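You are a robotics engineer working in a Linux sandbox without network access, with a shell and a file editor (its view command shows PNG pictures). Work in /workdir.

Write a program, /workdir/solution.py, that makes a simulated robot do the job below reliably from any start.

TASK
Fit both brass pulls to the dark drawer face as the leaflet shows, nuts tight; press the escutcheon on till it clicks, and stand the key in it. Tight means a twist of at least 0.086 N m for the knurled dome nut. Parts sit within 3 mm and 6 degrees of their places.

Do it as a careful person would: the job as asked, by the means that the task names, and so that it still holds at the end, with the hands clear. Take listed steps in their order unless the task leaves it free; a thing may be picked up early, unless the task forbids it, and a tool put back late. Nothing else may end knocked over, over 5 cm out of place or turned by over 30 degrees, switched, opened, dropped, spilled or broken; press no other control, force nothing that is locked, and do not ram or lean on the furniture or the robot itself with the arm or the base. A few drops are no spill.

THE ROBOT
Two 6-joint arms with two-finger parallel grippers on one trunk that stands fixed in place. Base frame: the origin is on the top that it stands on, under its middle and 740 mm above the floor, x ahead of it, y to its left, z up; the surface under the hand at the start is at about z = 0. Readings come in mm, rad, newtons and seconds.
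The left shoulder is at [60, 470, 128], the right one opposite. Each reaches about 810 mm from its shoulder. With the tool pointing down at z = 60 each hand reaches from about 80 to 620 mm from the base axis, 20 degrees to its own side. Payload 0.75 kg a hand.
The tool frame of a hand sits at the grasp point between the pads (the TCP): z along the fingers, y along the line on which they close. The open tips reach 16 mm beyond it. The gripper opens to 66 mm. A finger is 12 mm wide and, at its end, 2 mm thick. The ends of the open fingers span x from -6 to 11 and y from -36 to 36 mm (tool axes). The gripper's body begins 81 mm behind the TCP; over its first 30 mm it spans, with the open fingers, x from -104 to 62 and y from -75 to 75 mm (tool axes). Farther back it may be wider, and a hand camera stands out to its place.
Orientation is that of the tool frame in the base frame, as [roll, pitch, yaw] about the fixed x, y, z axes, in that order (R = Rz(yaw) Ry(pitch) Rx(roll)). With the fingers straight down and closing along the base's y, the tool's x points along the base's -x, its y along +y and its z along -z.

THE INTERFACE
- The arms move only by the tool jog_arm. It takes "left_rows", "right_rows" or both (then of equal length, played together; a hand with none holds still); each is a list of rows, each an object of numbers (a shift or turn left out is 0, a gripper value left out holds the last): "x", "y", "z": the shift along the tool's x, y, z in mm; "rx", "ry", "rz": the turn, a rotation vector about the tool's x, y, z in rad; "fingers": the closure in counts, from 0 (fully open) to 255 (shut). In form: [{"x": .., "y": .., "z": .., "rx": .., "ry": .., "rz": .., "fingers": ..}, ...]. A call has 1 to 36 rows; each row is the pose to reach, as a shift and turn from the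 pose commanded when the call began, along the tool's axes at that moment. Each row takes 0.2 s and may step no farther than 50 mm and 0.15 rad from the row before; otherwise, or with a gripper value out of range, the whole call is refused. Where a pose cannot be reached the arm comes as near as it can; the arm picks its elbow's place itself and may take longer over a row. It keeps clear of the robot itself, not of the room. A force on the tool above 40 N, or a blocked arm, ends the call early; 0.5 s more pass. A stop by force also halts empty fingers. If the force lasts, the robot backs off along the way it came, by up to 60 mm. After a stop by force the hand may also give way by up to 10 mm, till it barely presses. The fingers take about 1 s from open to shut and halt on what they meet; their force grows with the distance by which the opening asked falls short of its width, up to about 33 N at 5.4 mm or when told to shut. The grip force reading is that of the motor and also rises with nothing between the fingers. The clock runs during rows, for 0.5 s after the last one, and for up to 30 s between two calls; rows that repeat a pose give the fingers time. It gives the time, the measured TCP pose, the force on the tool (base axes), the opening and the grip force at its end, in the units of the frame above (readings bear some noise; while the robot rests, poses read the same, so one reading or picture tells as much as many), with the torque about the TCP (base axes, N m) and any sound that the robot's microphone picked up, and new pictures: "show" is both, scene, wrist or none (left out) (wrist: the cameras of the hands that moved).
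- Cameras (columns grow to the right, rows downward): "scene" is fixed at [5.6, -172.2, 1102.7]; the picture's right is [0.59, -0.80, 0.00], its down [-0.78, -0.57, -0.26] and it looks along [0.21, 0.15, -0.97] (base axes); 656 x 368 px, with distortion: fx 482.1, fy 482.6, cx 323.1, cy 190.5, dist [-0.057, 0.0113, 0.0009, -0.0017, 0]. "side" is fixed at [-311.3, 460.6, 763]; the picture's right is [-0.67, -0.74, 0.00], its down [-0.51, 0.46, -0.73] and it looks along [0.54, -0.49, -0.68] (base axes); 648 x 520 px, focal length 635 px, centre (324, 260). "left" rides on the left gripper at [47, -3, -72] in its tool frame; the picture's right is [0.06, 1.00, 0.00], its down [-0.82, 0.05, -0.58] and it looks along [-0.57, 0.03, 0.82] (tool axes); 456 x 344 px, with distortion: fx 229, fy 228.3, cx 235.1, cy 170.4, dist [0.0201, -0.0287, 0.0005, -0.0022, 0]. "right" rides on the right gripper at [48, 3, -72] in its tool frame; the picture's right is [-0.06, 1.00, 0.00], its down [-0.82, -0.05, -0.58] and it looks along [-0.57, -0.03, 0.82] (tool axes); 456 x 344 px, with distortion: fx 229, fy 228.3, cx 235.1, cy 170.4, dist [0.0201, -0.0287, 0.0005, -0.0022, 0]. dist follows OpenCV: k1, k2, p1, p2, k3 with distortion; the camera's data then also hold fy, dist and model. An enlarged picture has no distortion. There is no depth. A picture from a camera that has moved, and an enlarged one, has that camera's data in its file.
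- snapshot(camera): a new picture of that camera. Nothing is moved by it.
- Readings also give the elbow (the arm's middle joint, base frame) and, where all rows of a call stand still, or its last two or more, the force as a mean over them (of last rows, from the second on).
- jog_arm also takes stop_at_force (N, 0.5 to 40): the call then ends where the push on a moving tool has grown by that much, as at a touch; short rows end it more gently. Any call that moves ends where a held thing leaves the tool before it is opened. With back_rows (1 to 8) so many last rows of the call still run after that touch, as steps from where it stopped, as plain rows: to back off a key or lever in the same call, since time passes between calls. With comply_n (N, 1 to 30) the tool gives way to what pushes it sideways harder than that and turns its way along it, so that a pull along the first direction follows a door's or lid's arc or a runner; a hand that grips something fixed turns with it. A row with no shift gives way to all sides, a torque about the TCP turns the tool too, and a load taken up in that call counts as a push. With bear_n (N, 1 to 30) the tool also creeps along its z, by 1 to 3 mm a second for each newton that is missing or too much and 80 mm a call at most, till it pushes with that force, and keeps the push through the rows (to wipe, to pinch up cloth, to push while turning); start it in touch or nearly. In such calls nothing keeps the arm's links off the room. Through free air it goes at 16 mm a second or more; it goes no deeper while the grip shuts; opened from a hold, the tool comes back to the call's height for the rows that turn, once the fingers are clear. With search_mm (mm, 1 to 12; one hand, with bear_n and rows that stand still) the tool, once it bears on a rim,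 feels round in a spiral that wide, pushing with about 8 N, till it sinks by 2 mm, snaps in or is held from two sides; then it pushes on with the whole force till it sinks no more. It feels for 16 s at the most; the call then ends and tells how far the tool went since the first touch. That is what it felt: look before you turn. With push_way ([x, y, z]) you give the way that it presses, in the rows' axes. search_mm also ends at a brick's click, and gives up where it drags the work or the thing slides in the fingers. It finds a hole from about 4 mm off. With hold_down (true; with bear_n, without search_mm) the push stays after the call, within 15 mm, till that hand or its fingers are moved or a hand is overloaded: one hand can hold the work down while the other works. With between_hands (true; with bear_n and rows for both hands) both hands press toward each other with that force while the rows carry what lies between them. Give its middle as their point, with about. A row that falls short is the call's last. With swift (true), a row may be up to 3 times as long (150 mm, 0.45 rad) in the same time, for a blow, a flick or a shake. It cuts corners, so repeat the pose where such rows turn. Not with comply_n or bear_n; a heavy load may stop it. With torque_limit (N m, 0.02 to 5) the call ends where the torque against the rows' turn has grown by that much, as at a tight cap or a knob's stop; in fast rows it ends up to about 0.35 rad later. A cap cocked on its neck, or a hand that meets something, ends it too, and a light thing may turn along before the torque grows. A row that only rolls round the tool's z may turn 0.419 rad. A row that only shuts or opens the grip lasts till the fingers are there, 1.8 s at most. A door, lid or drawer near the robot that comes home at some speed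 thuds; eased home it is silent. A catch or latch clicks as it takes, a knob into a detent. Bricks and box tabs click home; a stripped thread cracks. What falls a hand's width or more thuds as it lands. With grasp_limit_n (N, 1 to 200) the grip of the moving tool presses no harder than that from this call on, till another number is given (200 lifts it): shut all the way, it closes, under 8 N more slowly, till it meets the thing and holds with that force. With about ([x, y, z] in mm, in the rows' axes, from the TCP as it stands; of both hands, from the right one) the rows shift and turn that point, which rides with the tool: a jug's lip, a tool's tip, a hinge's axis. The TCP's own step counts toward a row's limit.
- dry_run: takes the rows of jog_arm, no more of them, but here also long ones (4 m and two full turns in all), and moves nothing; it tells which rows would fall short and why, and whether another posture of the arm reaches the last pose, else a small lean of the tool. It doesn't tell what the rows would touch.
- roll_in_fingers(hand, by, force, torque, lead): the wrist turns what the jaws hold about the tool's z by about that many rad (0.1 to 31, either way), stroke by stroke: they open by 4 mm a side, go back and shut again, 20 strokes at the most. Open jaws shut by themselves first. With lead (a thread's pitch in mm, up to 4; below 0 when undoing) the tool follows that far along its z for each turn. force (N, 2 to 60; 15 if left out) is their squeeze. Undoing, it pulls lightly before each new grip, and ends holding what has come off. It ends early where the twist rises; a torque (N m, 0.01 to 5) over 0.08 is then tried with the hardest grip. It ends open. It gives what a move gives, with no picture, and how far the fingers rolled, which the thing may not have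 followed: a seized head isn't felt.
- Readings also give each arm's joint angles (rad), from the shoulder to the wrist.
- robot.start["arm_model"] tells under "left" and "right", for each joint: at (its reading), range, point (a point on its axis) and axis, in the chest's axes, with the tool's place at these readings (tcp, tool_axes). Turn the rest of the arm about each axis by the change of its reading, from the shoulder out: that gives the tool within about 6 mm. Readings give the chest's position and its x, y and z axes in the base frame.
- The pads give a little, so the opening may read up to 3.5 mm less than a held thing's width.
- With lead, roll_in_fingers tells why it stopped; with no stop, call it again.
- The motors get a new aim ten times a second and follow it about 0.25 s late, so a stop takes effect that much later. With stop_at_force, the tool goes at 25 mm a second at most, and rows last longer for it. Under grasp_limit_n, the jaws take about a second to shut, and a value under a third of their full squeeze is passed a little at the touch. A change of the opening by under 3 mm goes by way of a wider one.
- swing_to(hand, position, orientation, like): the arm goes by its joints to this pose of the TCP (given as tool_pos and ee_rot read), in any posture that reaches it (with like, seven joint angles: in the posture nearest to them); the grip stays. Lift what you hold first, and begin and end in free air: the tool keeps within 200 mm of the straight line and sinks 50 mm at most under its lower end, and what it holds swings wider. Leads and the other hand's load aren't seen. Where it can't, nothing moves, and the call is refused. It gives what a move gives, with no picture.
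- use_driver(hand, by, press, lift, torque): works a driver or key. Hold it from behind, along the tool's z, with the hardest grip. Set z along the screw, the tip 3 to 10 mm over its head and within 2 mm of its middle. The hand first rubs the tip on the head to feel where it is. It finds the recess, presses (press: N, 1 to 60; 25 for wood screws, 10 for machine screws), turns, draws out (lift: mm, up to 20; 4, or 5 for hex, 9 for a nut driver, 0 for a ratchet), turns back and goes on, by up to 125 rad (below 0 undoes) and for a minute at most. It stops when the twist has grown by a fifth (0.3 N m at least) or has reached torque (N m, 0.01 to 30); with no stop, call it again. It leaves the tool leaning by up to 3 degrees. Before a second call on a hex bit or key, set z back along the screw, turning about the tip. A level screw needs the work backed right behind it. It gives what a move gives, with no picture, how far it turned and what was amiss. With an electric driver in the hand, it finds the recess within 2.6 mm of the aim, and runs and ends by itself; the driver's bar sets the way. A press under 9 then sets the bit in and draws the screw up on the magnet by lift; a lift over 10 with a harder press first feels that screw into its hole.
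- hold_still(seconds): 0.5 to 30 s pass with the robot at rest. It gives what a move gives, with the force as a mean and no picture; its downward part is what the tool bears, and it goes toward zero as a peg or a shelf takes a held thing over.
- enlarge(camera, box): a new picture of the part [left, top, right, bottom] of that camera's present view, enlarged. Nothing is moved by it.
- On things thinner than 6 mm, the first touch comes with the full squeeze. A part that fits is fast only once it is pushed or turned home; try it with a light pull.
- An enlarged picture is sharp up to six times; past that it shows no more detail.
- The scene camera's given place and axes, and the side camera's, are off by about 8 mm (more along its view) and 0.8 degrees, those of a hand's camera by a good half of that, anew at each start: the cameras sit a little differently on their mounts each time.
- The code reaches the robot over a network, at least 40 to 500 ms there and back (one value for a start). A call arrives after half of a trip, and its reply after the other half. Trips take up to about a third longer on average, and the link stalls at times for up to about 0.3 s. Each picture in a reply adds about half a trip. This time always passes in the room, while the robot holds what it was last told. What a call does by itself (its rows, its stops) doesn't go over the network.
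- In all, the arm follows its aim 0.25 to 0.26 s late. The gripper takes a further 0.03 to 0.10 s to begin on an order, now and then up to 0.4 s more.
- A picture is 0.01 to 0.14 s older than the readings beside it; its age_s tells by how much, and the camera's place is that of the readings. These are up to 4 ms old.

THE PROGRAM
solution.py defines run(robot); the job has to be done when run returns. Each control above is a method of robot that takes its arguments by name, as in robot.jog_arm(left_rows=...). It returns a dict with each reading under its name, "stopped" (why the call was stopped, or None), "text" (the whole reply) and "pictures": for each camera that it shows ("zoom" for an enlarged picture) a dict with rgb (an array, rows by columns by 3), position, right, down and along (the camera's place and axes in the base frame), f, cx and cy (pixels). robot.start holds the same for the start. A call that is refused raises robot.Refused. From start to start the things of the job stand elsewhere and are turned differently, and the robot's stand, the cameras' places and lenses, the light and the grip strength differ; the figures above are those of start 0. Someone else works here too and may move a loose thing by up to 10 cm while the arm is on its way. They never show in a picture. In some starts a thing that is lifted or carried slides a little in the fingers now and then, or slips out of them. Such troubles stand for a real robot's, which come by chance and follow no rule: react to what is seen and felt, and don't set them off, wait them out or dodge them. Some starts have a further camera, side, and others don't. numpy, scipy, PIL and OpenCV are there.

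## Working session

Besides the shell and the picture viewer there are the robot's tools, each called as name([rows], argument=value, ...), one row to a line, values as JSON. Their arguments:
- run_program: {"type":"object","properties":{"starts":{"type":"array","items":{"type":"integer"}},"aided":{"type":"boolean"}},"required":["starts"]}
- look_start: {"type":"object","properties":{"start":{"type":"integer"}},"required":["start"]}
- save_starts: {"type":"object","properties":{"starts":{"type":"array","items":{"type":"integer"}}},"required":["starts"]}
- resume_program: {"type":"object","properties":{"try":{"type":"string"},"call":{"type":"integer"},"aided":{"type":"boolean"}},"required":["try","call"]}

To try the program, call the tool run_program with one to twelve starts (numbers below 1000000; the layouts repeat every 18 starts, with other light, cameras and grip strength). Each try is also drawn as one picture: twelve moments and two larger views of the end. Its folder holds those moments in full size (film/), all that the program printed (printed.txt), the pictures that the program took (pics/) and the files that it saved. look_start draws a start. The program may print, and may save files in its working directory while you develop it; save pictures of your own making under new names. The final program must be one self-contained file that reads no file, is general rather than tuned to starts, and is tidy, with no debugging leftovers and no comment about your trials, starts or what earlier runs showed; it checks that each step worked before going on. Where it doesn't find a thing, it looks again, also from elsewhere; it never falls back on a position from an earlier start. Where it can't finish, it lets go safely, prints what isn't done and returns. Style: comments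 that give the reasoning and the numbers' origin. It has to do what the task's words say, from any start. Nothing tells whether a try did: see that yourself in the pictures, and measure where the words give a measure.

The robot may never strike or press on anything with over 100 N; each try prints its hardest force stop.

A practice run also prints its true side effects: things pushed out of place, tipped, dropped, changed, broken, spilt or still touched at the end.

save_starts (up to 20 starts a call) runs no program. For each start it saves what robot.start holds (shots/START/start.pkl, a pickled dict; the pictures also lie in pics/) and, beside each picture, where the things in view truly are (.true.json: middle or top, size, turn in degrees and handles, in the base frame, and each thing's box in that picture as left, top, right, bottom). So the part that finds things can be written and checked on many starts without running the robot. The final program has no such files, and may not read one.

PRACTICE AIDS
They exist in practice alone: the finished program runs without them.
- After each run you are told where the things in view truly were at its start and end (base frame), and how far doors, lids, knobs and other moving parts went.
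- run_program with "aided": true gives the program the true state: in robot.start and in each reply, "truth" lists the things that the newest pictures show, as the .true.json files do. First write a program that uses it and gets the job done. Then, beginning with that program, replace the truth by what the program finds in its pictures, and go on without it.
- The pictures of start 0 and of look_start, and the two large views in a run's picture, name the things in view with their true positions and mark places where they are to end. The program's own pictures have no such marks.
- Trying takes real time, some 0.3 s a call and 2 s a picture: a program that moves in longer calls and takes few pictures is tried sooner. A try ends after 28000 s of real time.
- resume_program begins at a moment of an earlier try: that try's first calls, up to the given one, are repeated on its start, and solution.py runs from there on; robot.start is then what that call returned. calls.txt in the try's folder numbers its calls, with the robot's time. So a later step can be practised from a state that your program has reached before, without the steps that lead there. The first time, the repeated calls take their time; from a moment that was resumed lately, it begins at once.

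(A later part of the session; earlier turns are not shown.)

```bash
cd /workdir && cat src/80_job.py src/65_finding.py dev/job.py
```

```text
# ---------------------------------------------------------------- knowing the bench

# Poses for the survey, as for fanned(). Between them the two hands see the whole bench.
# They stay above anything on it, and the upper arm never leans back toward the wall.
SWEEP = [(15, 330, 240, 12), (8, 450, 235, 10), (40, 460, 235, 10), (68, 450, 225, 10),
         (58, 320, 240, 12), (75, 230, 260, 25), (96, 258, 255, 16), (0, 230, 260, 25)]
PARKED = (5, 300, 240, 10)
# Calibration views of the studs, as (wrist roll, tilt, distance). Most are close to the
# postures used in fitting; the tilted and far ones tell the joints' errors apart.
STUDIES = [(0, 0, 170), (0, 0.3, 230), (1.2, -0.25, 180), (1.2, 0, 170), (2.5, 0, 175), (1.6, 0.3, 260),
           (0, -0.3, 200), (-1.2, 0, 170), (-1.6, 0.3, 240), (-2.5, 0, 175)]


class Bench:
    """The two arms, the drawer face and the loose things, as far as they are known."""

    def __init__(self, robot):
        self.arms = [Arm(robot, "left"), Arm(robot, "right")]
        self.room = Room(self.arms)
        self.face = None
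        self.things = []
        self.fitted = []        # (kind, pose) of the parts on the drawer face

    def park(self, arm):
        if length(arm.tool.p - fanned(arm, *PARKED).p) > 30:
            self.room.go(arm, fanned(arm, *PARKED), rest=0)

    def use(self, arm):
        """Only one arm is ever over the middle of the bench."""
        for other in self.arms:
            if other is not arm:
                self.park(other)
        return arm

    def refurnish(self):
        self.room.furnish([(thing.place, thing.radius, thing.height) for thing in self.things])

    def sweep(self, arm, shift=0.0):
        """The survey's pictures from one hand, with the headings shifted by some degrees."""
        views = []
        self.use(arm).grip(WIDEST)
        for heading, *rest in SWEEP:
            pose = fanned(arm, heading + shift, *rest)
            if self.room.admits(arm, pose):
                self.room.go(arm, pose)
                views.append(arm.look())
        return views

    def study(self, arm):
        """Wide and enlarged pictures of the studs that the arm can work on."""
        places = [self.face((x, 4, 10)) for x in (-105, 105)]
        places = [place for place in places if length((place - arm.shoulder)[:2]) < 610]
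        views = []
        self.use(arm)
        for n, (roll, tilt, distance) in enumerate(STUDIES):
            for place in np.roll(places, n, axis=0):
                heading = angle_about(UP, X_AXIS, place - arm.shoulder)
                pose = sighting_pose(arm, place, heading + roll, tilt, distance)
                if self.room.admits(arm, pose):
                    self.room.go(arm, pose)
                    views += [arm.look(), arm.look(place, 130)]
                    break
        return views

    def learn(self):
        """Surveys the bench, and calibrates both arms against the drawer face."""
        for arm in self.arms:
            arm.anchor()
            self.park(arm)
        survey = {arm: self.sweep(arm) for arm in self.arms}
        fingers = {arm: fit_mount(arm, survey[arm]) for arm in self.arms}
        for arm in self.arms:
            balance_colours(arm, survey[arm])
        everything = sum(survey.values(), [])
        self.face, _ = calibrate(self.arms, survey, fingers, rough_face(everything), [None])
        self.room.chart(everything, self.face)
        self.things = sightings(everything, self.room)
        self.refurnish()
        views = {arm: survey[arm] + self.study(arm) for arm in self.arms[::-1]}
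        self.face, misfit = calibrate(self.arms, views, fingers, self.face, [None, 6, 4, 3, 2])
        if misfit > 1:
            raise Trouble("the pictures of the drawer face do not agree with one another")
        self.room.chart(everything, self.face)
        self.take_stock(everything)
        self.room.open |= self.room.board       # from now on, a part might fall there

    def fixed_brass(self):
        """Points on the studs, the escutcheon's pins and the parts that are fitted."""
        pins = [KEYHOLE + (x, 0, z) for x in (-16, 16) for z in (1, PIN_HEIGHT)]
        return np.concatenate([self.face(np.r_[pins, *(STUDS + UP * z for z in range(2, 22, 3))])]
                              + [pose(kind.shape.cloud) for kind, pose in self.fitted])

    def screened(self, view):
        """The view with that brass left out, as it would merge with a loose part's."""
        mask = np.zeros(view.hidden.shape, np.uint8)
        points = self.fixed_brass()
        for pixel, reach in zip(view.pixels(points), np.linalg.norm(points - view.camera.p, axis=1)):
            cv2.circle(mask, np.int32(pixel).tolist(), int(3.8 * view.lens[0, 0] / reach) + 2, 1, -1)
        view.hidden = view.hidden | (mask > 0)
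        return view

    def look(self, arm, point=None, size=0.0, metal="brass"):
        view = arm.look(point, size)
        return self.screened(view) if metal == "brass" else view

    def take_stock(self, views):
        self.things = sightings([self.screened(view) for view in views], self.room)
        self.refurnish()
        # Gloves and stains can pass for steel, and would be given the tall key's berth.
        for thing in sorted(self.things, key=lambda thing: -thing.size):
            if thing.metal == "steel" and thing in self.things:
                if any(other.kind is KEY for other in self.things):
                    self.things.remove(thing)
                else:
                    self.examine(thing)
        self.refurnish()

    def survey(self):
        """Looks the whole bench over again, from other places than before."""
        shift = DICE.uniform(-8, 8)
        self.take_stock([view for arm in self.arms for view in self.sweep(arm, shift)])

    def approach(self, thing, tilt):
        """Takes the nearest arm that can see the thing to one viewpoint; gives both."""
        for arm in sorted(self.arms, key=lambda arm: length(arm.shoulder - thing.place)):
            poses = viewpoints(self.room, arm, thing.place, thing.size, tilt)
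            if poses:
                if self.use(arm).gap < WIDEST - 3:
                    arm.grip(WIDEST)
                self.room.go(arm, poses[0])
                return arm, poses[1]
        raise Trouble("neither arm can get a view of it")

    def sighted(self, arm, thing):
        """The thing as the hand sees it now, or None. It may have been moved by 10 cm."""
        others = [other for other in self.things if other is not thing]
        near = [seen for seen in sightings([self.look(arm)], self.room)
                if seen.metal == thing.metal and length(seen.place - thing.place) < 130
                and not any(other.covers(seen) for other in others)]
        return min(near, key=lambda seen: length(seen.place - thing.place) - seen.size / 2, default=None)

    def examine(self, thing):
        """Finds out from close by what a thing is and how it lies; gives it, or None."""
        seen, part = thing, None
        for tilt in (0.25 if thing.metal == "steel" else 0.1, 0.4, -0.15):
            arm, second = self.approach(seen, tilt)
            expected, seen = seen.place, self.sighted(arm, thing)
            if seen is None:
                if not thing.kind:
                    break
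                seen = thing
            elif length(seen.place - expected) < 35:
                field = max(seen.size + 35, 70)
                views = [self.look(arm, seen.place, field)]
                self.room.go(arm, second)
                views.append(self.look(arm, seen.place, field))
                score, kind, pose = identify([kind for kind in HOLDS if seen.may_be(kind)],
                                             views, seen.place, self.face)
                if score > 0.7:
                    part = Thing.known(kind, bit_to_slot(pose, views) if kind is KEY else pose, views)
                    part.next = thing.next
                    break
        self.things = [other for other in self.things if other is not thing and not (part and part.covers(other))]
        self.things += [part] if part else []
        self.refurnish()
        return part

    def find(self, kind):
        """A loose part of that kind, with its pose known.

        The one farthest to the side comes first: those in the middle, which either arm
        can take, are best kept for the seats that are left over."""
        for attempt in range(3):
            while True:
                likely = [thing for thing in self.things if thing.may_be(kind)]
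                # A bail's thin wire may have shown in pieces only.
                likely = likely or [thing for thing in self.things if not thing.kind and thing.metal == kind.metal]
                if not likely:
                    break
                thing = max(likely, key=lambda thing: abs(thing.place[1]) + 1000 * thing.next)
                if thing.pose:
                    return thing
                self.examine(thing)
            if attempt < 2:
                self.survey()
        raise Missing(f"no {kind.name} is to be found")


# ---------------------------------------------------------------- finding parts

class Thing:
    """Something loose: at first only a patch of metal, after a close look a known part."""

    def __init__(self, metal, points):
        self.metal, self.points = metal, thinned(points, 200)
        centre, radius = cv2.minEnclosingCircle(np.float32(points[:, :2]))
        self.place, self.size = np.r_[centre, points[:, 2].mean()], 2 * radius
        # The room that it takes. The key stands in a block 30 mm square.
        self.radius = max(radius + 4, 22 * (metal == "steel"))
        self.height = 72.0 if metal == "steel" else self.place[2] + (6 if self.size < 28 else 20)
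        self.kind, self.pose, self.views = None, None, []
        self.next = False       # whether it is already on its way

    @classmethod
    def known(cls, kind, pose, views=()):
        thing = cls(kind.metal, pose(kind.shine(pose.R[2]).cloud))
        thing.kind, thing.pose, thing.views = kind, pose, list(views)
        thing.height = pose(kind.shape.cloud)[:, 2].max() + 2
        return thing

    def may_be(self, kind):
        """A patch may show only a piece of a part, or be smeared by parallax."""
        if self.kind:
            return self.kind is kind
        return self.metal == kind.metal and (kind is KEY or 0.45 * kind.size < self.size < 1.5 * kind.size + 8)

    def covers(self, other):
        """Whether most of the other lies within a centimetre of it, as parallax may put it."""
        gaps = np.linalg.norm(other.points[:, None, :2] - self.points[:, :2], axis=2).min(1)
        return self.metal == other.metal and np.median(gaps) < 10


def metal_patches(view):
    """(metal, the height at which it is likely to lie, pixels) in a wide picture."""
    for patch in patches(closed(view.faint_brass & ~view.hidden, 3), 25):
        yield "brass", 10.0, patch
    # Steel is grey like paper and stains, but the key alone stands over brown wood.
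    for patch in patches(view.steel & ~view.hidden, 25):
        around = thinned(patch, 100)[:, None] + ring(0, 0, 5, 8)
        brown, plain = view.sample(view.brown, around)
        beside = plain & ~view.sample(view.grey, around)[0]
        if len(patch) < 1000 and beside.any() and brown[beside].mean() > 0.8:
            yield "steel", 55.0, patch


def sightings(views, room):
    """The loose things in the survey's pictures, each from its best picture."""
    found = []
    for view in views:
        border = grown(view.hidden, 3)
        border[:3] = border[-3:] = border[:, :3] = border[:, -3:] = True
        for metal, height, patch in metal_patches(view):
            if room.at(room.board, view.ground([patch.mean(0)], FACE_HEIGHT))[0]:
                height += FACE_HEIGHT - 4
            thing = Thing(metal, view.ground(patch, height))
            steepness = -unit(thing.place - view.camera.p)[2]
            if (steepness > 0.55 and 8 < thing.size < 220 and room.at(room.open, thing.place)
                    and room.in_sight(view.camera.p, thing.place, room.fixed)):
                found.append((steepness - border[patch[:, 1], patch[:, 0]].any(), thing))
    things = []
    for _, thing in sorted(found, key=lambda item: -item[0]):
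        if not any(other.covers(thing) for other in things):
            things.append(thing)
    return things


def rough_poses(kind, views, place):
    """The likeliest poses of such a part near a place, for each way up that it may lie.

    The pictures are laid on level planes, where they coincide at the part's own
    height, and its silhouettes are slid over them."""
    cell, silhouettes = kind.silhouettes
    slack = int(25 / cell)
    steps = np.arange(-slack - len(silhouettes[0]) // 2, slack + len(silhouettes[0]) // 2 + 1) * cell
    plane = np.stack(np.meshgrid(steps + place[0], steps + place[1], [0.0], indexing="ij"), -1)[:, :, 0]
    best = [(-1.0, None)] * len(silhouettes)
    for height in np.arange(max(place[2] - 15, 2), place[2] + 18, 4):
        shown = [view.sample(view.mask(kind.metal), view.pixels(plane + UP * height)) for view in views]
        seen = sum(plain for _, plain in shown)
        laid = np.float32(sum((metal - 0.5) * plain for metal, plain in shown) / np.maximum(seen, 1))
        for n, (axes, silhouette) in enumerate(zip(kind.attitudes, silhouettes)):
            _, match, _, (column, row) = cv2.minMaxLoc(cv2.matchTemplate(laid, silhouette, cv2.TM_CCORR))
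            if match > best[n][0]:
                middle = np.r_[place[:2] + (np.array([row, column]) - slack) * cell, height]
                best[n] = match, Pose(axes, middle - axes @ middle_of(kind.shine(axes[2])))
    best.sort(key=lambda item: -item[0])
    poses = [pose for match, pose in best if match > max(0.6 * best[0][0], 0.2)]
    return sum(([pose for pose in poses if abs(pose.tilt - tilt) < 0.1][:3]
                for tilt in {round(pose.tilt, 2) for pose in poses}), [])


def floors_under(kind, pose, views, face):
    """The heights that a small part may rest at, by the colour round it."""
    if np.all(np.abs(face.inverse()(pose.p)[:2]) < FACE_HALF) and pose.p[2] > 25:
        return [FACE_HEIGHT]
    around = pose(kind.middle) + np.c_[ring(0, 0, kind.size / 2 + 3), np.full(24, -6)]
    shown = [view.sample(view.brown, view.pixels(around)) for view in views]
    brown = np.concatenate([value[plain] for value, plain in shown] + [[0.5]]).mean()
    return [0.0] * bool(brown < 0.75) + [TRAY_HEIGHT, REST_HEIGHT] * bool(brown > 0.25)


def identify(kinds, views, place, face):
    """(score, kind, pose) for the part near a place; the score is that of agreement()."""
    def rated(kind, pose):
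        if not kind.round:
            lean = 0.06 if kind is KEY else 0.2
            pose = refined(kind, pose, views, [4, 4, 4, lean, lean, 0.2], [5, 3, 2, 1, 0.7])
            return agreement(kind, pose, views), kind, pose
        # Round parts lie square, but may have any heading.
        pose = refined(kind, pose, views, [3, 3, 3, 0.02, 0.02, 0.3], [3, 1.5, 0.8])
        # From above, a collar on its head differs only in being 5 mm lower.
        afloat = np.abs(kind.lowest(pose) - np.array(floors_under(kind, pose, views, face))).min()
        doubt = 0.05 * max(afloat - 1.5, 0) + 0.08 * (0.3 < pose.tilt < 1.2)     # leaning is rare
        return agreement(kind, pose, views) - doubt, kind, pose

    found = [rated(kind, pose) for kind in kinds for pose in rough_poses(kind, views, place)]
    score, kind, pose = max(found, key=lambda item: item[0], default=(0.0, None, None))
    if kind in (PLATE, BAIL, ESCUTCHEON) and score < 0.85:
        # One that leans on a tray's edge is too far from level for the fit to get there.
        middle = pose(kind.middle)
        leaning = [turn(np.r_[way, 0]) @ turn(UP * pose.yaw) for way in ring(0, 0, 0.4, 6)]
        found += [rated(kind, Pose(axes, middle - axes @ kind.middle)) for axes in leaning]
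    return max(found, key=lambda item: item[0], default=(0.0, None, None))


def bit_to_slot(pose, views):
    """The key's pose with the bit on the side where the block's top shows the dark slot."""
    def light(side):
        points = pose([(0, side * y, 17) for y in (5, 6.5, 8)])
        return max(view.sample(view.light, view.pixels(points))[0].mean() for view in views)

    return pose if light(-1) < light(1) else pose @ level(0, 0, 0, np.pi)


def in_hand(kind, pose, view, axes, pivot):
    """(score, pose) of a held part that is about at that pose; axes are the tool's.

    The pads fix it across their faces, but it may slide and turn between them."""
    if kind is not KEY:
        turning = [0.01, 0.03, 0.001] if kind.round else [0.02, 0.04, 0.05]
        pose = refined(kind, pose, [view], [2.5, 1, 1.5] + turning, [4, 2, 1, 0.7], axes, pivot)
        return agreement(kind, pose, [view]), pose
    # Held by two points of its bow, the key swings easily and may have gone far.
    fits = []
    for swing in (-0.24, -0.12, 0, 0.12, 0.24):
        R = turn(axes[:, 1] * swing) @ pose.R
        fit = Pose(R, pose(pivot) - R @ pivot)
        for reaches in ([5, 3, 2], [2, 1, 0.7]):
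            fit = refined(WHOLE_KEY, fit, [view], [2, 0.7, 1.5, 0.06, 0.1, 0.08], reaches, axes, pivot)
        fits.append((agreement(WHOLE_KEY, fit, [view]), fit))
    return max(fits, key=lambda item: item[0])
import io
def P3(p): return '%s y%.0f t%.0f'%(p.p.round(1),p.yaw*57.3,p.tilt*57.3)
class _P(pickle.Pickler):
    def persistent_id(s,o):
        if isinstance(o,type) and o.__name__ in('Pose','Arm','Thing','View') : return ('class',o.__name__)
        if isinstance(o,Kind): return ('kind',o.name)
        if isinstance(o,Rec): return ('robot',)
class _U(pickle.Unpickler):
    def persistent_load(s,i):
        return globals()[i[1]] if i[0]=='class' else {k.name:k for k in HOLDS}[i[1]] if i[0]=='kind' else REC[0]
def dumps(o):
    f=io.BytesIO(); _P(f,4).dump(o); return zlib.compress(f.getvalue())
def loads(b): return _U(io.BytesIO(zlib.decompress(b))).load()
def light(o,**k):
    o=copy.copy(o); o.__dict__.update(k); return o
def checkpoint(b,what):
    arms=[]
    for a in b.arms:
        w=View.__new__(View); w.__dict__={k:a.whole.__dict__[k] for k in('lens','dist','size','zoom','camera')}
        arms.append(light(a,whole=w,reply={k:v for k,v in a.reply.items() if k!='pictures'}))
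    d={k:v for k,v in b.__dict__.items() if k not in('room','arms','things','carried','robot')}
    d.update(arms=arms,things=[light(t,views=[]) for t in b.things],carried=b.carried and (b.arms.index(b.carried[0]),)+tuple(b.carried[1:]))
    keep('check',what=what,blob=dumps(d)); log('CHECK',what)
def keep_room(b): keep('room',blob=dumps({k:getattr(b.room,k) for k in('bare','board','leaflet','fixed','open','low')}))
def restore(blob,room):
    b=Fitter.__new__(Fitter); b.__dict__.update(loads(blob)); b.room=Room(b.arms); b.room.__dict__.update(loads(room)); b.refurnish()
    if b.carried: b.carried=(b.arms[b.carried[0]],)+tuple(b.carried[1:])
    return b
def state(b):
    return dict(face=(b.face.R,b.face.p),arms=[(a.offsets,(a.base.R,a.base.p),a.mount.R,a.mount.p,a.balance,a.bias,a.learned,a.given_mount.R) for a in b.arms])
def wrap_(owner,name,after=None,before=None):
    f=owner[name] if isinstance(owner,dict) else getattr(owner,name)
    def g(*a,**k):
        if before: before(*a,**k)
        r=f(*a,**k)
        if after: after(r,*a,**k)
        return r
    if isinstance(owner,dict): owner[name]=g
    else: setattr(owner,name,g)
def _seen(v,s,*a): v.n=REC[0].n; keep('view',arm=s.name,q=s.q,cam=(v.camera.R,v.camera.p),gap=s.gap,balance=s.balance,args=a)
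def F(a): return np.round(a.reply[a.name+'_contact_force']).astype(int)
def _agree(r,kind,pose,views):
    if sys._getframe(2).f_code.co_name!='rated':
        who=sys._getframe(2).f_code.co_name; keep('fit',who=who,kind=kind.name,R=pose.R,p=pose.p,views=[v.n for v in views],score=r); log('   fit',who,kind.name,P3(pose),'%.2f'%r)
def _ident(r,kinds,views,place,face):
    log(' identify',[k.name[:3] for k in kinds],place.round(),'->','%.2f'%r[0],r[1] and r[1].name,r[2] and P3(r[2]))
    keep('fit',who='identify',kind=r[1] and r[1].name,R=r[2] and r[2].R,p=r[2].p if r[2] else place,views=[v.n for v in views],score=r[0])
def install():
    G=globals()
    wrap_(Arm,'look',_seen); wrap_(G,'agreement',_agree); wrap_(G,'identify',_ident)
    wrap_(Bench,'sighted',lambda r,b,a,t:log(' sighted',a.name,t.place.round(),'%.0f'%t.size,'->',r and (r.place.round(),round(r.size))))
    wrap_(Bench,'take_stock',lambda r,b,v:log('stock',*['%s%d,%d/%d'%(t.metal[0],*t.place[:2],t.size) for t in b.things]))
    wrap_(Fitter,'advance',before=lambda b,k:checkpoint(b,k.name))
    wrap_(Fitter,'mount',before=lambda b,a,k,h,s:(checkpoint(b,'mount '+k.name),log(' MOUNT',k.name,a.name,s.p.round(1))),after=lambda r,b,a,k,h,s:log('DONE',k.name))
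    wrap_(Fitter,'pick',before=lambda b,a,t,tool:log(' PICK',t.kind.name,a.name,P3(t.pose),'tool t%.0f q5 %.1f'%(180-tool.tilt*57.3,a.solve(tool)[5])),after=lambda r,b,a,t,tool:log('  held',P3(r),'gap',a.gap,a.reply[a.name+'_gripper_force']))
    wrap_(Fitter,'put',before=lambda b,a,k,h,tool:log(' PUT',k.name,a.name,P3(tool@h),'tool t%.0f'%(180-tool.tilt*57.3)))
    wrap_(Fitter,'measure_held',lambda r,b,a,k,h,s:log('  in hand moved',(r.p-h.p).round(1),(turn_of(r.R@h.R.T)*57.3).round(1),'gap',a.gap))
    wrap_(Fitter,'recover',before=lambda b:checkpoint(b,'recover'))
    S={}
    wrap_(Arm,'settle',before=lambda a,pose,pt,*x,**k:S.update(n=REC[0].n,goal=pose(pt),pt=pt),after=lambda r,a,pose,pt,*x,**k:log('   settle %.2f in %d'%(r,REC[0].n-S['n']),(a.tool(pt)-pose(pt)).round(1)))
    wrap_(Arm,'sink',lambda r,a,d,pt:log('   sink %.1f'%d,(a.tool(pt)-S['goal']).round(1) if np.allclose(S.get('pt',9),pt) else a.tool(pt).round(1),F(a)))
    wrap_(Arm,'roll',lambda r,a,ang,*x,**k:log('   roll %.2f q5 %.2f T %.2f'%(ang,a.q[5],a.twist),a.tool((0,0,TIPS)).round(1),'gap',a.gap,a.reply['stopped'] or ''))
    wrap_(Arm,'grip',lambda r,a,g:g==0 and log('   shut',a.gap))
    def _read(r,a,reply):
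        if REC[0] and (reply.get('stopped') or 'heard' in reply['text']): log('   !!',[l[:260] for l in reply['text'].splitlines() if not l.startswith(('left_','right_','time','chest'))])
    wrap_(Arm,'read',_read)
    _init=Trouble.__init__
    def init(s,*a):
        _init(s,*a); log('TROUBLE',*a); S['t']=S.get('t',0)+1
        if S['t']>MOST: raise RuntimeError('too many troubles')
    Trouble.__init__=init
    wrap_(Bench,'learn',lambda r,b:(log('face',P3(b.face),'cpu %.0f'%time.process_time()),keep('state',**state(b)),keep_room(b)))
RESUME=None; ONLY={}; MOST=8
_run=run
def run(robot):
    robot=REC[0]=Rec(robot); install()
    try:
        if RESUME:
            b=restore(*[base64.b64decode(x) for x in RESUME]); keep('state',**state(b)); keep_room(b); log('resumed')
            resumed(b)
        else:
            for pos,kinds in ONLY.items():
                if np.allclose(robot.start['left_tool_pos'],pos,atol=.3):
                    for k in list(SEATS):
                        v=SEATS.pop(k)
                        if k.name[:3] in kinds: SEATS[k]=v
            _run(robot)
    except Exception: log(traceback.format_exc()); print(traceback.format_exc()[-120:])
    log('END cpu %.0f'%time.process_time())
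def resumed(b):
    if b.carried: b.recover()
    for kind in b.seats:
        if b.seats[kind]: b.fit_all(kind)
    for a in b.arms: b.park(a)
```

```bash
cd /workdir && cat src/20_view.py src/40_parts.py
```

```text
# ---------------------------------------------------------------- pictures

class View:
    """One picture: its lens, its colours sorted by material, and where it was taken."""

    def __init__(self, picture, camera, joints=None, balance=(1, 1, 1)):
        self.camera, self.joints = camera, joints
        self.rgb = picture["rgb"].astype(np.float32)
        self.size = np.array(self.rgb.shape[1::-1])
        # The given centre counts from the picture's corner, pixels from their middles.
        self.lens = np.array([[picture["f"], 0, picture["cx"] - 0.5],
                              [0, picture.get("fy", picture["f"]), picture["cy"] - 0.5],
                              [0, 0, 1]])
        self.dist = np.array(picture.get("dist", np.zeros(5)), float)
        self.zoom = picture["f"] / 229
        self.hidden = np.zeros(self.rgb.shape[:2], bool)      # behind the fingers
        self.outlines = {}
        self.sort_colours(balance)

    def sort_colours(self, balance):
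        """Sorts the pixels by material; balance undoes the camera's colour cast."""
        r, g, b = cv2.split(cv2.GaussianBlur(self.rgb, (0, 0), 0.8) * np.float32(balance))
        top = np.maximum(np.maximum(r, g), b)
        self.light = (r + g + b) / 3
        # Yellowness reads about 0.4 on brass, 0.22 on bare wood, 0.18 on the drawer
        # face. Highlights on brass wash out, but nothing else is both so bright and warm.
        self.yellow = (np.minimum(r, g) - b) / (top + 15)
        self.core = (self.yellow > 0.3) | ((g > 205) & (self.yellow > 0.08))
        # Colours blur, so the rim of brass lies halfway between it and what is beside it.
        beside = cv2.erode(self.yellow, np.ones((9, 9)))
        self.brass = self.core | (grown(self.core, 3) & (self.yellow > (beside + 0.42) / 2))
        # Red over green reads about 0.38 on the drawer face, 0.17 on brass and trays.
        self.red = ((r - g) / (top + 15) > 0.28) & (g - b > 0.08 * r) & (r > 40)
        # Red over blue reads -0.15 on the bench, 0 on paper and steel, 0.3 on the trays.
        self.warm = (r - b) / (top + 15)
        self.bench = (self.warm < -0.07) & (b > 60)
        self.brown = (self.warm > 0.17) & ~self.red & ~self.brass
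        self.grey = (self.warm > -0.07) & (self.warm < 0.15)

    def pixels(self, points, camera=None):
        """Where points appear; those behind the camera come out far off the picture."""
        camera = camera or self.camera
        local = (np.asarray(points, float) - camera.p) @ camera.R
        depth = np.maximum(local[..., 2], 1e-3)
        x, y = local[..., 0] / depth, local[..., 1] / depth
        k1, k2, p1, p2 = self.dist[:4]
        rr = np.minimum(x * x + y * y, 2.0)       # the lens model ends at the corners
        gain = 1 + k1 * rr + k2 * rr * rr
        u = x * gain + 2 * p1 * x * y + p2 * (rr + 2 * x * x)
        v = y * gain + p1 * (rr + 2 * y * y) + 2 * p2 * x * y
        found = np.stack([u, v], -1) * self.lens[[0, 1], [0, 1]] + self.lens[:2, 2]
        return np.where(local[..., 2:] > 5, np.clip(found, -1e4, 1e4), -1e4)

    def local_rays(self, pixels):
        """Unit rays through pixels, in the camera's axes."""
        if len(pixels) == 0:
            return np.zeros((0, 3))
        flat = cv2.undistortPoints(np.asarray(pixels, float).reshape(-1, 1, 2),
                                   self.lens, self.dist).reshape(-1, 2)
        return unit(np.c_[flat, np.ones(len(flat))])

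    def rays(self, pixels):
        return self.local_rays(pixels) @ self.camera.R.T

    def ground(self, pixels, height):
        """Where the rays through pixels come down to that height."""
        rays = self.rays(pixels)
        reach = (height - self.camera.p[2]) / np.minimum(rays[:, 2], -1e-3)
        return self.camera.p + rays * reach[:, None]

    def sample(self, image, pixels):
        """The image's values at pixels, and whether each is in plain view."""
        pixels = np.asarray(pixels)
        column, row = np.moveaxis(np.clip(np.rint(pixels), 0, self.size - 1).astype(int), -1, 0)
        inside = ((pixels > 1) & (pixels < self.size - 2)).all(-1)
        return image[row, column], inside & ~self.hidden[row, column]

    def sharpen(self, points, normals, reach=3, image=None):
        """Slides points along their normals to where the colour changes fastest.

        Gives the new points, to a fraction of a pixel, and which of them are in
        plain view and on a real edge."""
        if len(points) == 0:
            return points, np.zeros(0, bool)
        image = self.rgb if image is None else image
        steps = np.arange(-reach - 0.5, reach + 1.01, 0.5)
        lines = (points[:, None] + steps[:, None] * normals[:, None]).astype(np.float32)
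        profile = cv2.remap(image, lines, None, cv2.INTER_LINEAR).reshape(len(points), len(steps), -1)
        change = unit(profile[:, -2:].mean(1) - profile[:, :2].mean(1))
        slope = np.einsum("nkc,nc->nk", profile[:, 2:] - profile[:, :-2], change)
        peak = np.clip(slope.argmax(1), 1, slope.shape[1] - 2)
        near = np.abs(np.arange(slope.shape[1]) - peak[:, None]) <= 3
        weight = np.maximum(slope - 0.4 * slope.max(1, keepdims=True), 0) * near
        shift = (weight * steps[1:-1]).sum(1) / np.maximum(weight.sum(1), 1e-6)
        plain = self.sample(self.hidden, lines[:, [0, -1]])[1].all(1)
        return points + shift[:, None] * normals, plain & (slope.max(1) > 3)

    def outline(self, mask, reach=3, image=None):
        """The picture's edges along a mask's rim; colour alone is blurred over two pixels."""
        mask = mask.astype(np.uint8)
        loops = [c[:, 0] for c in cv2.findContours(mask, cv2.RETR_LIST, cv2.CHAIN_APPROX_NONE)[0]
                 if len(c) >= 12]
        if not loops:
            return np.zeros((0, 2))
        points = thinned(np.concatenate(loops), 3000)
        down, right = np.gradient(cv2.GaussianBlur(mask.astype(np.float32), (0, 0), 1.5))
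        normals = -unit(np.c_[right[points[:, 1], points[:, 0]], down[points[:, 1], points[:, 0]]])
        points, good = self.sharpen(points, normals, reach, image)
        return points[good]

    @cached_property
    def steel(self):
        """Grey, less the thin grey seams where the bench's blue blurs into brown."""
        return opened(self.grey, 1 + 2 * int(min(self.zoom, 2)))

    @cached_property
    def faint_brass(self):
        """Brass in a wide picture, where a wire is too thin to show its full colour."""
        stands_out = cv2.morphologyEx(self.yellow, cv2.MORPH_TOPHAT, np.ones((11, 11)))
        return self.brass | ((stands_out > 0.2) & (self.yellow > 0.1))

    @cached_property
    def dim(self):
        """Steel, and also where it mirrors the ground: in its hue, but half as bright."""
        ground = cv2.morphologyEx(self.light, cv2.MORPH_CLOSE, np.ones((2 * int(10 * self.zoom) + 1,) * 2))
        return self.steel | (self.light < 0.78 * ground)

    def mask(self, metal):
        return getattr(self, metal)

    def edges(self, metal):
        if metal not in self.outlines:
            self.outlines[metal] = self.outline(closed(self.mask(metal), 3 if self.zoom < 3 else 5),
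                                                2 if self.zoom < 1.5 else 3)
        return self.outlines[metal]


def opened(mask, size):
    return cv2.morphologyEx(mask.astype(np.uint8), cv2.MORPH_OPEN, np.ones((size, size))) > 0


def closed(mask, size):
    return cv2.morphologyEx(mask.astype(np.uint8), cv2.MORPH_CLOSE, np.ones((size, size))) > 0


def grown(mask, pixels):
    disc = cv2.getStructuringElement(cv2.MORPH_ELLIPSE, (2 * int(pixels) + 1,) * 2)
    return cv2.dilate(mask.astype(np.uint8), disc) > 0


def patches(mask, least):
    """The mask's connected patches of at least so many pixels, as (column, row) lists."""
    count, labels, stats, _ = cv2.connectedComponentsWithStats(mask.astype(np.uint8))
    return [np.argwhere(labels == n)[:, ::-1] for n in range(1, count)
            if stats[n, cv2.CC_STAT_AREA] >= least]


def thinned(items, most):
    """At most so many of the items, evenly spread."""
    return items[np.linspace(0, len(items) - 1, min(most, len(items))).astype(int)]


def line_distance(points, corners):
    """Distance of plane points from a chain of corners; positive on the chain's left."""
    start, along = corners[:-1], np.diff(corners, axis=0)
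    offset = points[:, None] - start
    part = np.clip((offset * along).sum(-1) / np.maximum((along ** 2).sum(-1), 1e-12), 0, 1)
    gap = np.linalg.norm(offset - part[..., None] * along, axis=-1)
    side = along[:, 0] * offset[..., 1] - along[:, 1] * offset[..., 0]
    nearest = np.arange(len(points)), gap.argmin(1)
    return gap[nearest] * np.sign(side[nearest])


# ---------------------------------------------------------------- the work
# Sizes in mm, measured in enlarged pictures. The drawer face and the parts share their
# axes when fitted: x along the row of studs, y away from the robot, z up.

FACE_HEIGHT = 36.0
FACE_HALF = np.array([175.0, 52.0])
STUD_HEIGHT = 21.0
STUD = Lathe([(0, 0), (2.4, 0), (2.4, 20.2), (1.7, STUD_HEIGHT), (0, STUD_HEIGHT)])
STUDS = np.array([(x, 4.0, 0.0) for x in (-143, -67, 67, 143)])
KEYHOLE = np.array([0.0, 12.0, 0.0])
PIN_HEIGHT = 5.5
TRAY_HEIGHT, REST_HEIGHT = 9.0, 19.0        # the trays, and the wooden rests on them


class Kind:
    """A sort of part: its shape, and the attitudes that it may be found lying in.

    Metal seen at a grazing angle mirrors what is round it and loses its own colour.
    shining lists what still shows it, as seen from above, the side and below."""

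    def __init__(self, name, shape, attitudes, shining=None, metal="brass"):
        self.name, self.shape, self.attitudes, self.metal = name, shape, attitudes, metal
        self.shining = shining or [shape] * 3
        self.round = isinstance(shape, Lathe)
        self.middle = middle_of(shape)
        self.size = 2 * np.linalg.norm(shape.cloud - self.middle, axis=1).max()

    def shine(self, way):
        """What shines when seen from that direction, in the part's axes."""
        return self.shining[1 - round(unit(way)[2] / 1.4)]

    def misses(self, pose, camera, rays):
        """By how much a camera's rays miss the whole part, and what shines of it."""
        shine = self.shine(pose.inverse()(camera.p))
        whole = miss_of(self.shape, pose, camera, rays)
        return whole, whole if shine is self.shape else miss_of(shine, pose, camera, rays)

    def outline_miss(self, pose, camera, rays):
        """Either outline may show as an edge, so the nearer one counts."""
        whole, shine = self.misses(pose, camera, rays)
        return np.where(np.abs(whole) < np.abs(shine), whole, shine)

    def lowest(self, pose):
        return float(pose(self.shape.cloud)[:, 2].min())

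    @cached_property
    def silhouettes(self):
        """(mm per cell, pattern per attitude) as seen from above. A pattern adds up to
        1 over a band inside the outline and to -1 over a band outside it."""
        cell = float(np.clip(self.size / 60, 0.5, 1.2))
        half = int((self.size / 2 + 4) / cell)
        x, y = np.mgrid[-half:half + 1, -half:half + 1] * cell
        rays = unit(np.stack([x, y, np.full(x.shape, -2000.0)], -1)).reshape(-1, 3)
        patterns = []
        for axes in self.attitudes:
            shine = self.shine(axes[2])
            miss = shine.miss(middle_of(shine) + 2000 * axes[2], rays @ axes).reshape(x.shape)
            inside, outside = (miss < 0) & (miss > -5), (miss > 1) & (miss < 4)
            patterns.append(np.float32(inside / inside.sum() - outside / outside.sum()))
        return cell, patterns


def turned_round(count, attitude=np.eye(3)):
    return [turn(UP * 2 * np.pi * n / count) @ attitude for n in range(count)]


ON_NECK_AND_RIM, ON_SIDE, ON_HEAD = (turn(X_AXIS * np.radians(angle)) for angle in (48, 90, 180))

# Origin: on the underside, between the holes.
PLATE = Kind("backplate", Sheet(mirrored([
    (0, 28), (7, 25), (11, 19.6), (13, 19), (14.5, 19.5), (20.5, 23), (22, 23.2), (23, 22.3),
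    (26.3, 16.5), (28, 14.8), (35, 13.2), (37, 13.2), (47, 17.4), (48.5, 17.1), (49.3, 15.8),
    (47, 6), (52, 1), (52.2, 0), (52, -1), (46, -6), (46.7, -12.6), (46.2, -14), (45, -14.6),
    (36, -13), (31, -19), (29.7, -19.6), (28.5, -19.3), (20, -15), (14.8, -20.7),
    (13.5, -21.3), (6, -19), (0, -24)]), [ring(38, 0, 3), ring(-38, 0, 3)], 2.0), turned_round(36))

# Origin: on the underside, in the round of the keyhole.
ESCUTCHEON = Kind("escutcheon", Sheet(mirrored([
    (0, 24), (3.3, 22), (5.3, 16.8), (6.3, 16.3), (7.3, 16.7), (9.7, 19.2), (10.5, 19.2),
    (11.2, 18.6), (12.7, 13), (16.3, 11.3), (17.7, 11.3), (22.6, 14.7), (23.6, 14.3), (22.5, 5),
    (25, 0), (22, -5), (22.2, -11.6), (21.4, -12.3), (17.1, -10.8), (14.7, -15.9), (13.8, -16.3),
    (9.6, -12.6), (7, -17.4), (6.1, -17.8), (2.8, -15.8), (0, -20)]),
    [ring(16, 0, 1.7), ring(-16, 0, 1.7), ring(0, 0, 3.3), rectangle(-1.7, 1.7, -10.6, 0)], 1.6),
    turned_round(48))

# Origin: between the pivot ends, on the wire's axis. Half of it, as (x, y, radius):
HALF_BAIL = [(31.5, 0, 2), (25, 0, 2), (22.2, -1.2, 2), (21, -4, 2), (21, -9, 2), (22.5, -12, 2),
             (29.5, -18.5, 2), (31.5, -21.5, 2), (32, -24.5, 2), (31.3, -27.5, 2), (28, -33.5, 2),
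             (25, -36.7, 2), (21, -38, 2), (14.5, -38, 2), (12.5, -38, 2.8), (11, -38, 2.6),
             (6, -38, 3.6), (4, -38, 4), (0, -38, 4)]
BAIL = Kind("bail", Wire(*([(side * x, y, 0, r) for x, y, r in HALF_BAIL] for side in (-1, 1))),
            turned_round(36))

# Origin: in the middle of the underside. The collar stands on its narrow neck.
COLLAR_TOP = [(9, 11.7), (8.2, 12.5), (0, 12.5)]
COLLAR_SHAPE = Lathe([(0, 0), (4.3, 0), (4.3, 5.3), (9, 5.3)] + COLLAR_TOP)
COLLAR = Kind("collar", COLLAR_SHAPE,
              [np.eye(3), ON_HEAD] + turned_round(8, ON_SIDE) + turned_round(8, ON_NECK_AND_RIM),
              [Lathe([(0, 11.3), (9, 11.3)] + COLLAR_TOP), COLLAR_SHAPE,
               Lathe([(0, 5.3), (9, 5.3), (9, 5.9), (0, 5.9)])])
NUT_TOP = [(7.45, 7.6), (6.5, 9), (5.9, 11.2), (4.2, 13), (1.8, 13.9), (0, 14.1)]
NUT_SHAPE = Lathe([(0, 0), (7.45, 0)] + NUT_TOP)
NUT = Kind("nut", NUT_SHAPE, [np.eye(3)] + turned_round(12, ON_SIDE),
           [Lathe([(0, 3), (7.45, 3)] + NUT_TOP), NUT_SHAPE, NUT_SHAPE])

# Origin: at the shank's foot. The oval bow and the bit lie in the y-z plane.
BOW_MIDDLE = 49.0
BOW = [(0, 10.8 * np.sin(a), BOW_MIDDLE + 8.65 * np.cos(a), 2.0) for a in np.linspace(0, 2 * np.pi, 41)]
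SHANK = Lathe([(0, 0), (2.5, 0), (2.5, 20), (2.5, 37.3), (3.3, 37.9), (3.3, 40), (0, 40)])
BIT = Sheet(rectangle(-9.9, -2.2, -9.7, 0), [], 2.0), Pose(turn(Y_AXIS * np.pi / 2), (-1, 0, 0))
KEY_SHAPE = Joined((Wire(BOW), Pose()), (SHANK, Pose()), BIT)
KEY = Kind("key", KEY_SHAPE, turned_round(24)[:12], [Wire(BOW, [(0, 0, 40, 2.2), (0, 0, 38.9, 3.3)])] * 3, "steel")
WHOLE_KEY = Kind("key", KEY_SHAPE, [], metal="dim")     # as it shows against a plain ground


# ---------------------------------------------------------------- fitting parts to pictures

def refined(kind, pose, views, spread, reaches, axes=np.eye(3), pivot=None):
    """The pose at which the part's outline falls on the pictures' edges.

    spread is how far it may shift (mm) and turn (rad) along the given axes, about its
    middle or the pivot; reaches lists, round by round, how far off edges are sought."""
    pivot = kind.middle if pivot is None else pivot

    def moved(x):
        R = turn(axes @ x[3:]) @ pose.R
        return Pose(R, pose(pivot) + axes @ x[:3] - R @ pivot)

    def misfit(x):
        trial = moved(x)
        return np.concatenate([kind.outline_miss(trial, view.camera, rays) for view, rays in sights])

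    x = np.zeros(6)
    for within in reaches:
        sights = [(view, edges_near(kind, moved(x), view, within)) for view in views]
        x, _ = robust_fit(misfit, x, spread, [within / 2, within / 4, within / 8], np.zeros(6))
    return moved(x)


def edges_near(kind, pose, view, within, most=150):
    """Rays to the edges of metal that pass near the part's outline."""
    rays = view.local_rays(view.edges(kind.metal))
    offset = view.camera.inverse()(pose(kind.middle))
    rays = rays[np.linalg.norm(np.cross(rays, offset), axis=1) < kind.size / 2 + within]
    return thinned(rays[np.abs(kind.outline_miss(pose, view.camera, rays)) < within], most)


def agreement(kind, pose, views):
    """How well the part at that pose explains the pictures: 1 if it is all metal just
    inside its outline and none just outside, 0 if there is no telling the two apart."""
    scores = []
    for view in views:
        corners = view.pixels(pose(kind.shape.cloud))
        low, high = corners.min(0), corners.max(0)
        low, high = low - 0.12 * (high - low).max(), high + 0.12 * (high - low).max()
        pixels = np.stack(np.meshgrid(*np.linspace(low, high, 90).T), -1).reshape(-1, 2)
        metal, plain = view.sample(view.mask(kind.metal), pixels)
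        whole, shine = kind.misses(pose, view.camera, view.local_rays(pixels))
        inside, outside = plain & (shine < -0.2) & (shine > -1.6), plain & (whole > 0.3) & (whole < 1.7)
        if min(inside.sum(), outside.sum()) > 20:
            scores.append(metal[inside].mean() - metal[outside].mean())
    return float(np.mean(scores)) if scores else 0.0
```

View /workdir/start0/pics/000_scene.png

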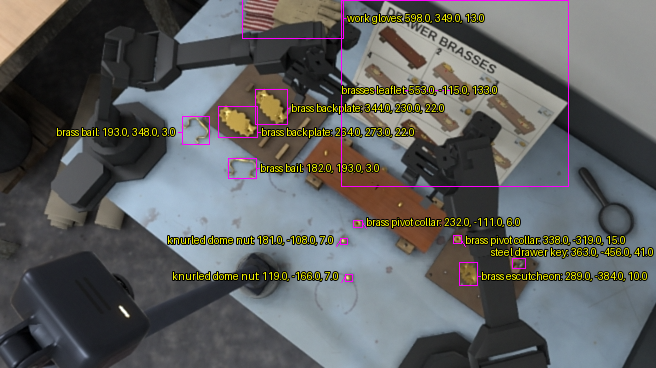

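```bash
cd /workdir && cat dev/lg.sh dev/lib.py dev/harness.py dev/only.py dev/resume.py dev/build.py; ls runs | tail -20; grep -n "MOUNT nut" runs/019_start10/log.txt
```

```text
awk -v a=$2 -v b=$3 '{n=substr($1,2)+0} n>=a&&n<=b' /workdir/runs/$1/log.txt | grep -v '!!' | cut -c1-${4:-110}
import os,sys,glob,pickle,warnings; sys.path.insert(0,'/workdir/dev')
for _f in sorted(glob.glob('/workdir/src/*.py')): exec(compile(open(_f).read(),_f,'exec'))
from plot import plot,grid
np.set_printoptions(precision=2,suppress=True,linewidth=170)
def show(v,pts=(),lines=(),txt='',k=1):
    im=np.clip(v.rgb,0,255).astype(np.uint8)[:,:,::-1].copy()
    im[v.hidden]=im[v.hidden]//2+np.uint8([40,0,0])
    if k!=1: im=cv2.resize(im,None,fx=k,fy=k,interpolation=cv2.INTER_CUBIC)
    C=[(0,255,0),(255,0,255),(255,255,0),(0,0,255)]
    for n,P in enumerate(pts):
        for p in np.asarray(P).reshape(-1,2): cv2.circle(im,tuple(np.int32((p*k+(k-1)/2)*16).tolist()),10,C[n%4],-1,cv2.LINE_AA,4)
    for P in lines: cv2.polylines(im,[np.int32((np.asarray(P)*k+(k-1)/2)*16)],False,(0,0,255),1,cv2.LINE_AA,4)
    cv2.putText(im,txt,(3,14),0,.45,(0,255,0),1); return im
def stream(f):
    out=[]
    with open(f,'rb') as h:
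        while True:
            try: out.append(pickle.load(h))
            except EOFError: return out
def unpack(r):
    r=dict(r)
    if r.get('pictures'): r['pictures']={k:dict(p,rgb=cv2.imdecode(p['rgb'],1)) for k,p in r['pictures'].items()}
    return r
class Fake:
    def __init__(s,start): s.start=start
def shot(n): return pickle.load(open('/workdir/shots/%d/start.pkl'%n,'rb'))
def load_views(run,CAMQ=True):
    R=stream('/workdir/runs/%s/rec.pkl'%run); D=stream('/workdir/runs/%s/data.pkl'%run); st=unpack(R[0][2])
    arms=[Arm(Fake(st),h) for h in('left','right')]; out={a:[] for a in arms}
    for d in D:
        if d['tag']=='view':
            a=arms[d['arm']=='right']; p=list(unpack(R[d['n']][2])['pictures'].values())[0]
            if CAMQ:
                M=Pose(turn((-.4902,-.4612,1.4594) if a.side>0 else (-.4696,-.4979,1.5742)),(47.47,-a.side*2.85,-71.7))
                d['q']=backward((Pose(orthonormal(np.c_[p['right'],p['down'],p['along']]),p['position'])@M.inverse()).moved(-a.shoulder))
            v=View(p,a.tool_at(d['q'])@a.mount,d['q']); v.what=d['what']; a.hide_fingers(v,66); out[a].append(v)
    return arms,out
def calibrated(s):
    arms,V=load_views('008_start%d'%s); A,R,p=pickle.load(open('/workdir/v/cal%d.pkl'%s,'rb'))
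    for a,(o,r,mR,mp) in zip(arms,A):
        a.offsets,a.rise,a.mount=o,r,Pose(mR,mp)
        for v in V[a]: v.camera=a.tool_at(v.joints)@a.mount; a.hide_fingers(v,66)
    return arms,V,Pose(R,p)
class Run:
    """A recorded try: its views with the cameras they had, and the calibrated state."""
    def __init__(s,name):
        s.name=name; s.R=stream('/workdir/runs/%s/rec.pkl'%name); s.D=stream('/workdir/runs/%s/data.pkl'%name)
        s.start=unpack(s.R[0][2]); s.n=int(name.split('start')[1]); s.V={d['n']:d for d in s.D if d['tag']=='view'}
        st=[d for d in s.D if d['tag']=='state']
        if st:
            st=st[0]
            if os.path.exists('/workdir/v/st_%s.pkl'%name): st=pickle.load(open('/workdir/v/st_%s.pkl'%name,'rb'))
            s.face=Pose(*st['face']); s.learned_at=st['n']
            if 'left' not in (s.start.get('pictures') or {}): s.start=unpack(stream(sorted(glob.glob('/workdir/runs/*_start%d/rec.pkl'%s.n))[0])[0][2]) if s.n>19 else shot(s.n)
            s.arms=[Arm(Fake(s.start),h) for h in('left','right')]
            for a,(o,r,R,p,b,bias,l,g) in zip(s.arms,st['arms']): a.offsets,a.base,a.mount,a.balance=o,(Pose(*r) if isinstance(r,tuple) else Pose(p=a.shoulder+UP*r)),Pose(R,p),b
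    def view(s,n):
        d=s.V[n]; a=s.arms[d['arm']=='right']; p=list(unpack(s.R[n][2])['pictures'].values())[0]
        v=View(p,a.tool_at(d['q'])@a.mount,d['q'],a.balance); a.hide_fingers(v,d['gap']); v.arm=a; v.n=n; return v
    def tagged(s,tag): return [d for d in s.D if d['tag']==tag]
LOOKS=['014_start16']+['015_start%d'%s for s in (2,3,4,9,12,13,15)]
NAMES={'brass backplate':PLATE,'brass bail':BAIL,'brass pivot collar':COLLAR,'knurled dome nut':NUT,'brass escutcheon':ESCUTCHEON,'steel drawer key':KEY}


# ======== development only ========
import pickle, time, traceback, sys, base64, zlib
np.set_printoptions(precision=2, suppress=True, linewidth=170)
class Rec:
    """Records every reply; pictures go in as PNG."""
    def __init__(s, robot):
        s._r = robot; s.start = robot.start; s.Refused = robot.Refused; s._f = open('rec.pkl', 'wb'); s.n = 0; s.t = 0
        s._put('start', {}, robot.start)
    def _put(s, name, kw, r):
        r = dict(r)
        if r.get('pictures'):
            r['pictures'] = {k: dict(p, rgb=cv2.imencode('.png', p['rgb'], [cv2.IMWRITE_PNG_COMPRESSION, 1])[1]) for k, p in r['pictures'].items()}
        s.t = r.get('time_s', s.t)
        pickle.dump((name, kw, r), s._f); s._f.flush()
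    def __getattr__(s, name):
        def call(**kw):
            r = s.last = getattr(s._r, name)(**kw); s.n += 1; s._put(name, kw, r); return r
        return call
REC = [None]; _LOG = []; _DATA = []
def log(*a):
    if not _LOG: _LOG.append(open('log.txt', 'w'))
    print('[%d %.0f]' % (REC[0].n, REC[0].t), *a, file=_LOG[0], flush=True)
def keep(tag, **kw):
    if not _DATA: _DATA.append(open('data.pkl', 'wb'))
    pickle.dump(dict(kw, tag=tag, n=REC[0].n), _DATA[0]); _DATA[0].flush()
_follow = Arm.follow
def _follow_logged(s, path, rest=2, learn=False):
    kw = dict(rest=rest, learn=learn)
    q0 = s.q; learned = s.learned.copy()
    try: _follow(s, path, **kw)
    finally: keep('follow', arm=s.name, q0=q0, path=np.array(path), aim=s.aim, q=s.q, learned=learned, kw=kw, F=s.reply[s.name + '_contact_force'], T=s.reply[s.name + '_torque'])
Arm.follow = _follow_logged
# only.py 0:bac,bai 3:col ... -> builds a solution that fits only those kinds at those starts
import sys,subprocess; sys.path.insert(0,'dev')
from lib import shot
open('dev/_only.py','w').write('ONLY=%r\n'%{tuple(shot(int(a.split(':')[0]))['left_tool_pos']):a.split(':')[1].split(',') for a in sys.argv[1:]})
subprocess.run(['python','dev/build.py','dev/job.py','dev/_only.py'])
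# resume.py TRY CALL [extra dev files]: builds solution.py to go on from that checkpoint
import sys,base64,subprocess; sys.path.insert(0,'dev')
from lib import stream
D=stream('runs/%s/data.pkl'%sys.argv[1]); c=[d for d in D if d['tag']=='check' and d['n']==int(sys.argv[2])][-1]; r=[d for d in D if d['tag']=='room'][-1]
open('dev/_state.py','w').write('RESUME=%r\n'%([base64.b64encode(x['blob']).decode() for x in(c,r)],)); print(c['what'])
subprocess.run(['python','dev/build.py','dev/job.py','dev/_state.py']+sys.argv[3:])
# build.py [extra dev files...] -> solution.py ; with no args builds the final program
import sys,glob
s=''.join(open(f).read() for f in sorted(glob.glob('/workdir/src/*.py')))
if len(sys.argv)>1:
    for f in ['dev/harness.py']+sys.argv[1:]: s+='\n'+open('/workdir/'+f).read()
open('/workdir/solution.py','w').write(s); compile(s,'solution.py','exec'); print(len(s.splitlines()),'lines')
012_start0
014_start16
015_start12
015_start13
015_start15
015_start2
015_start3
015_start4
015_start9
016_start4
017_start0
017_start12
017_start4
018_start12
019_start0
019_start1
019_start10
019_start2
019_start5
019_start8
191:[431 790]  MOUNT nut right [ 321.9 -136.1   50.5]
247:[530 983]  MOUNT nut right [ 321.9 -136.1   50.5]
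265:[569 1058]  MOUNT nut right [320.6 -60.1  50.5]
324:[667 1248]  MOUNT nut left [318.1  73.9  50.5]
379:[766 1453]  MOUNT nut right [ 321.9 -136.1   50.5]
408:[820 1568]  MOUNT nut right [ 321.9 -136.1   50.5]
```

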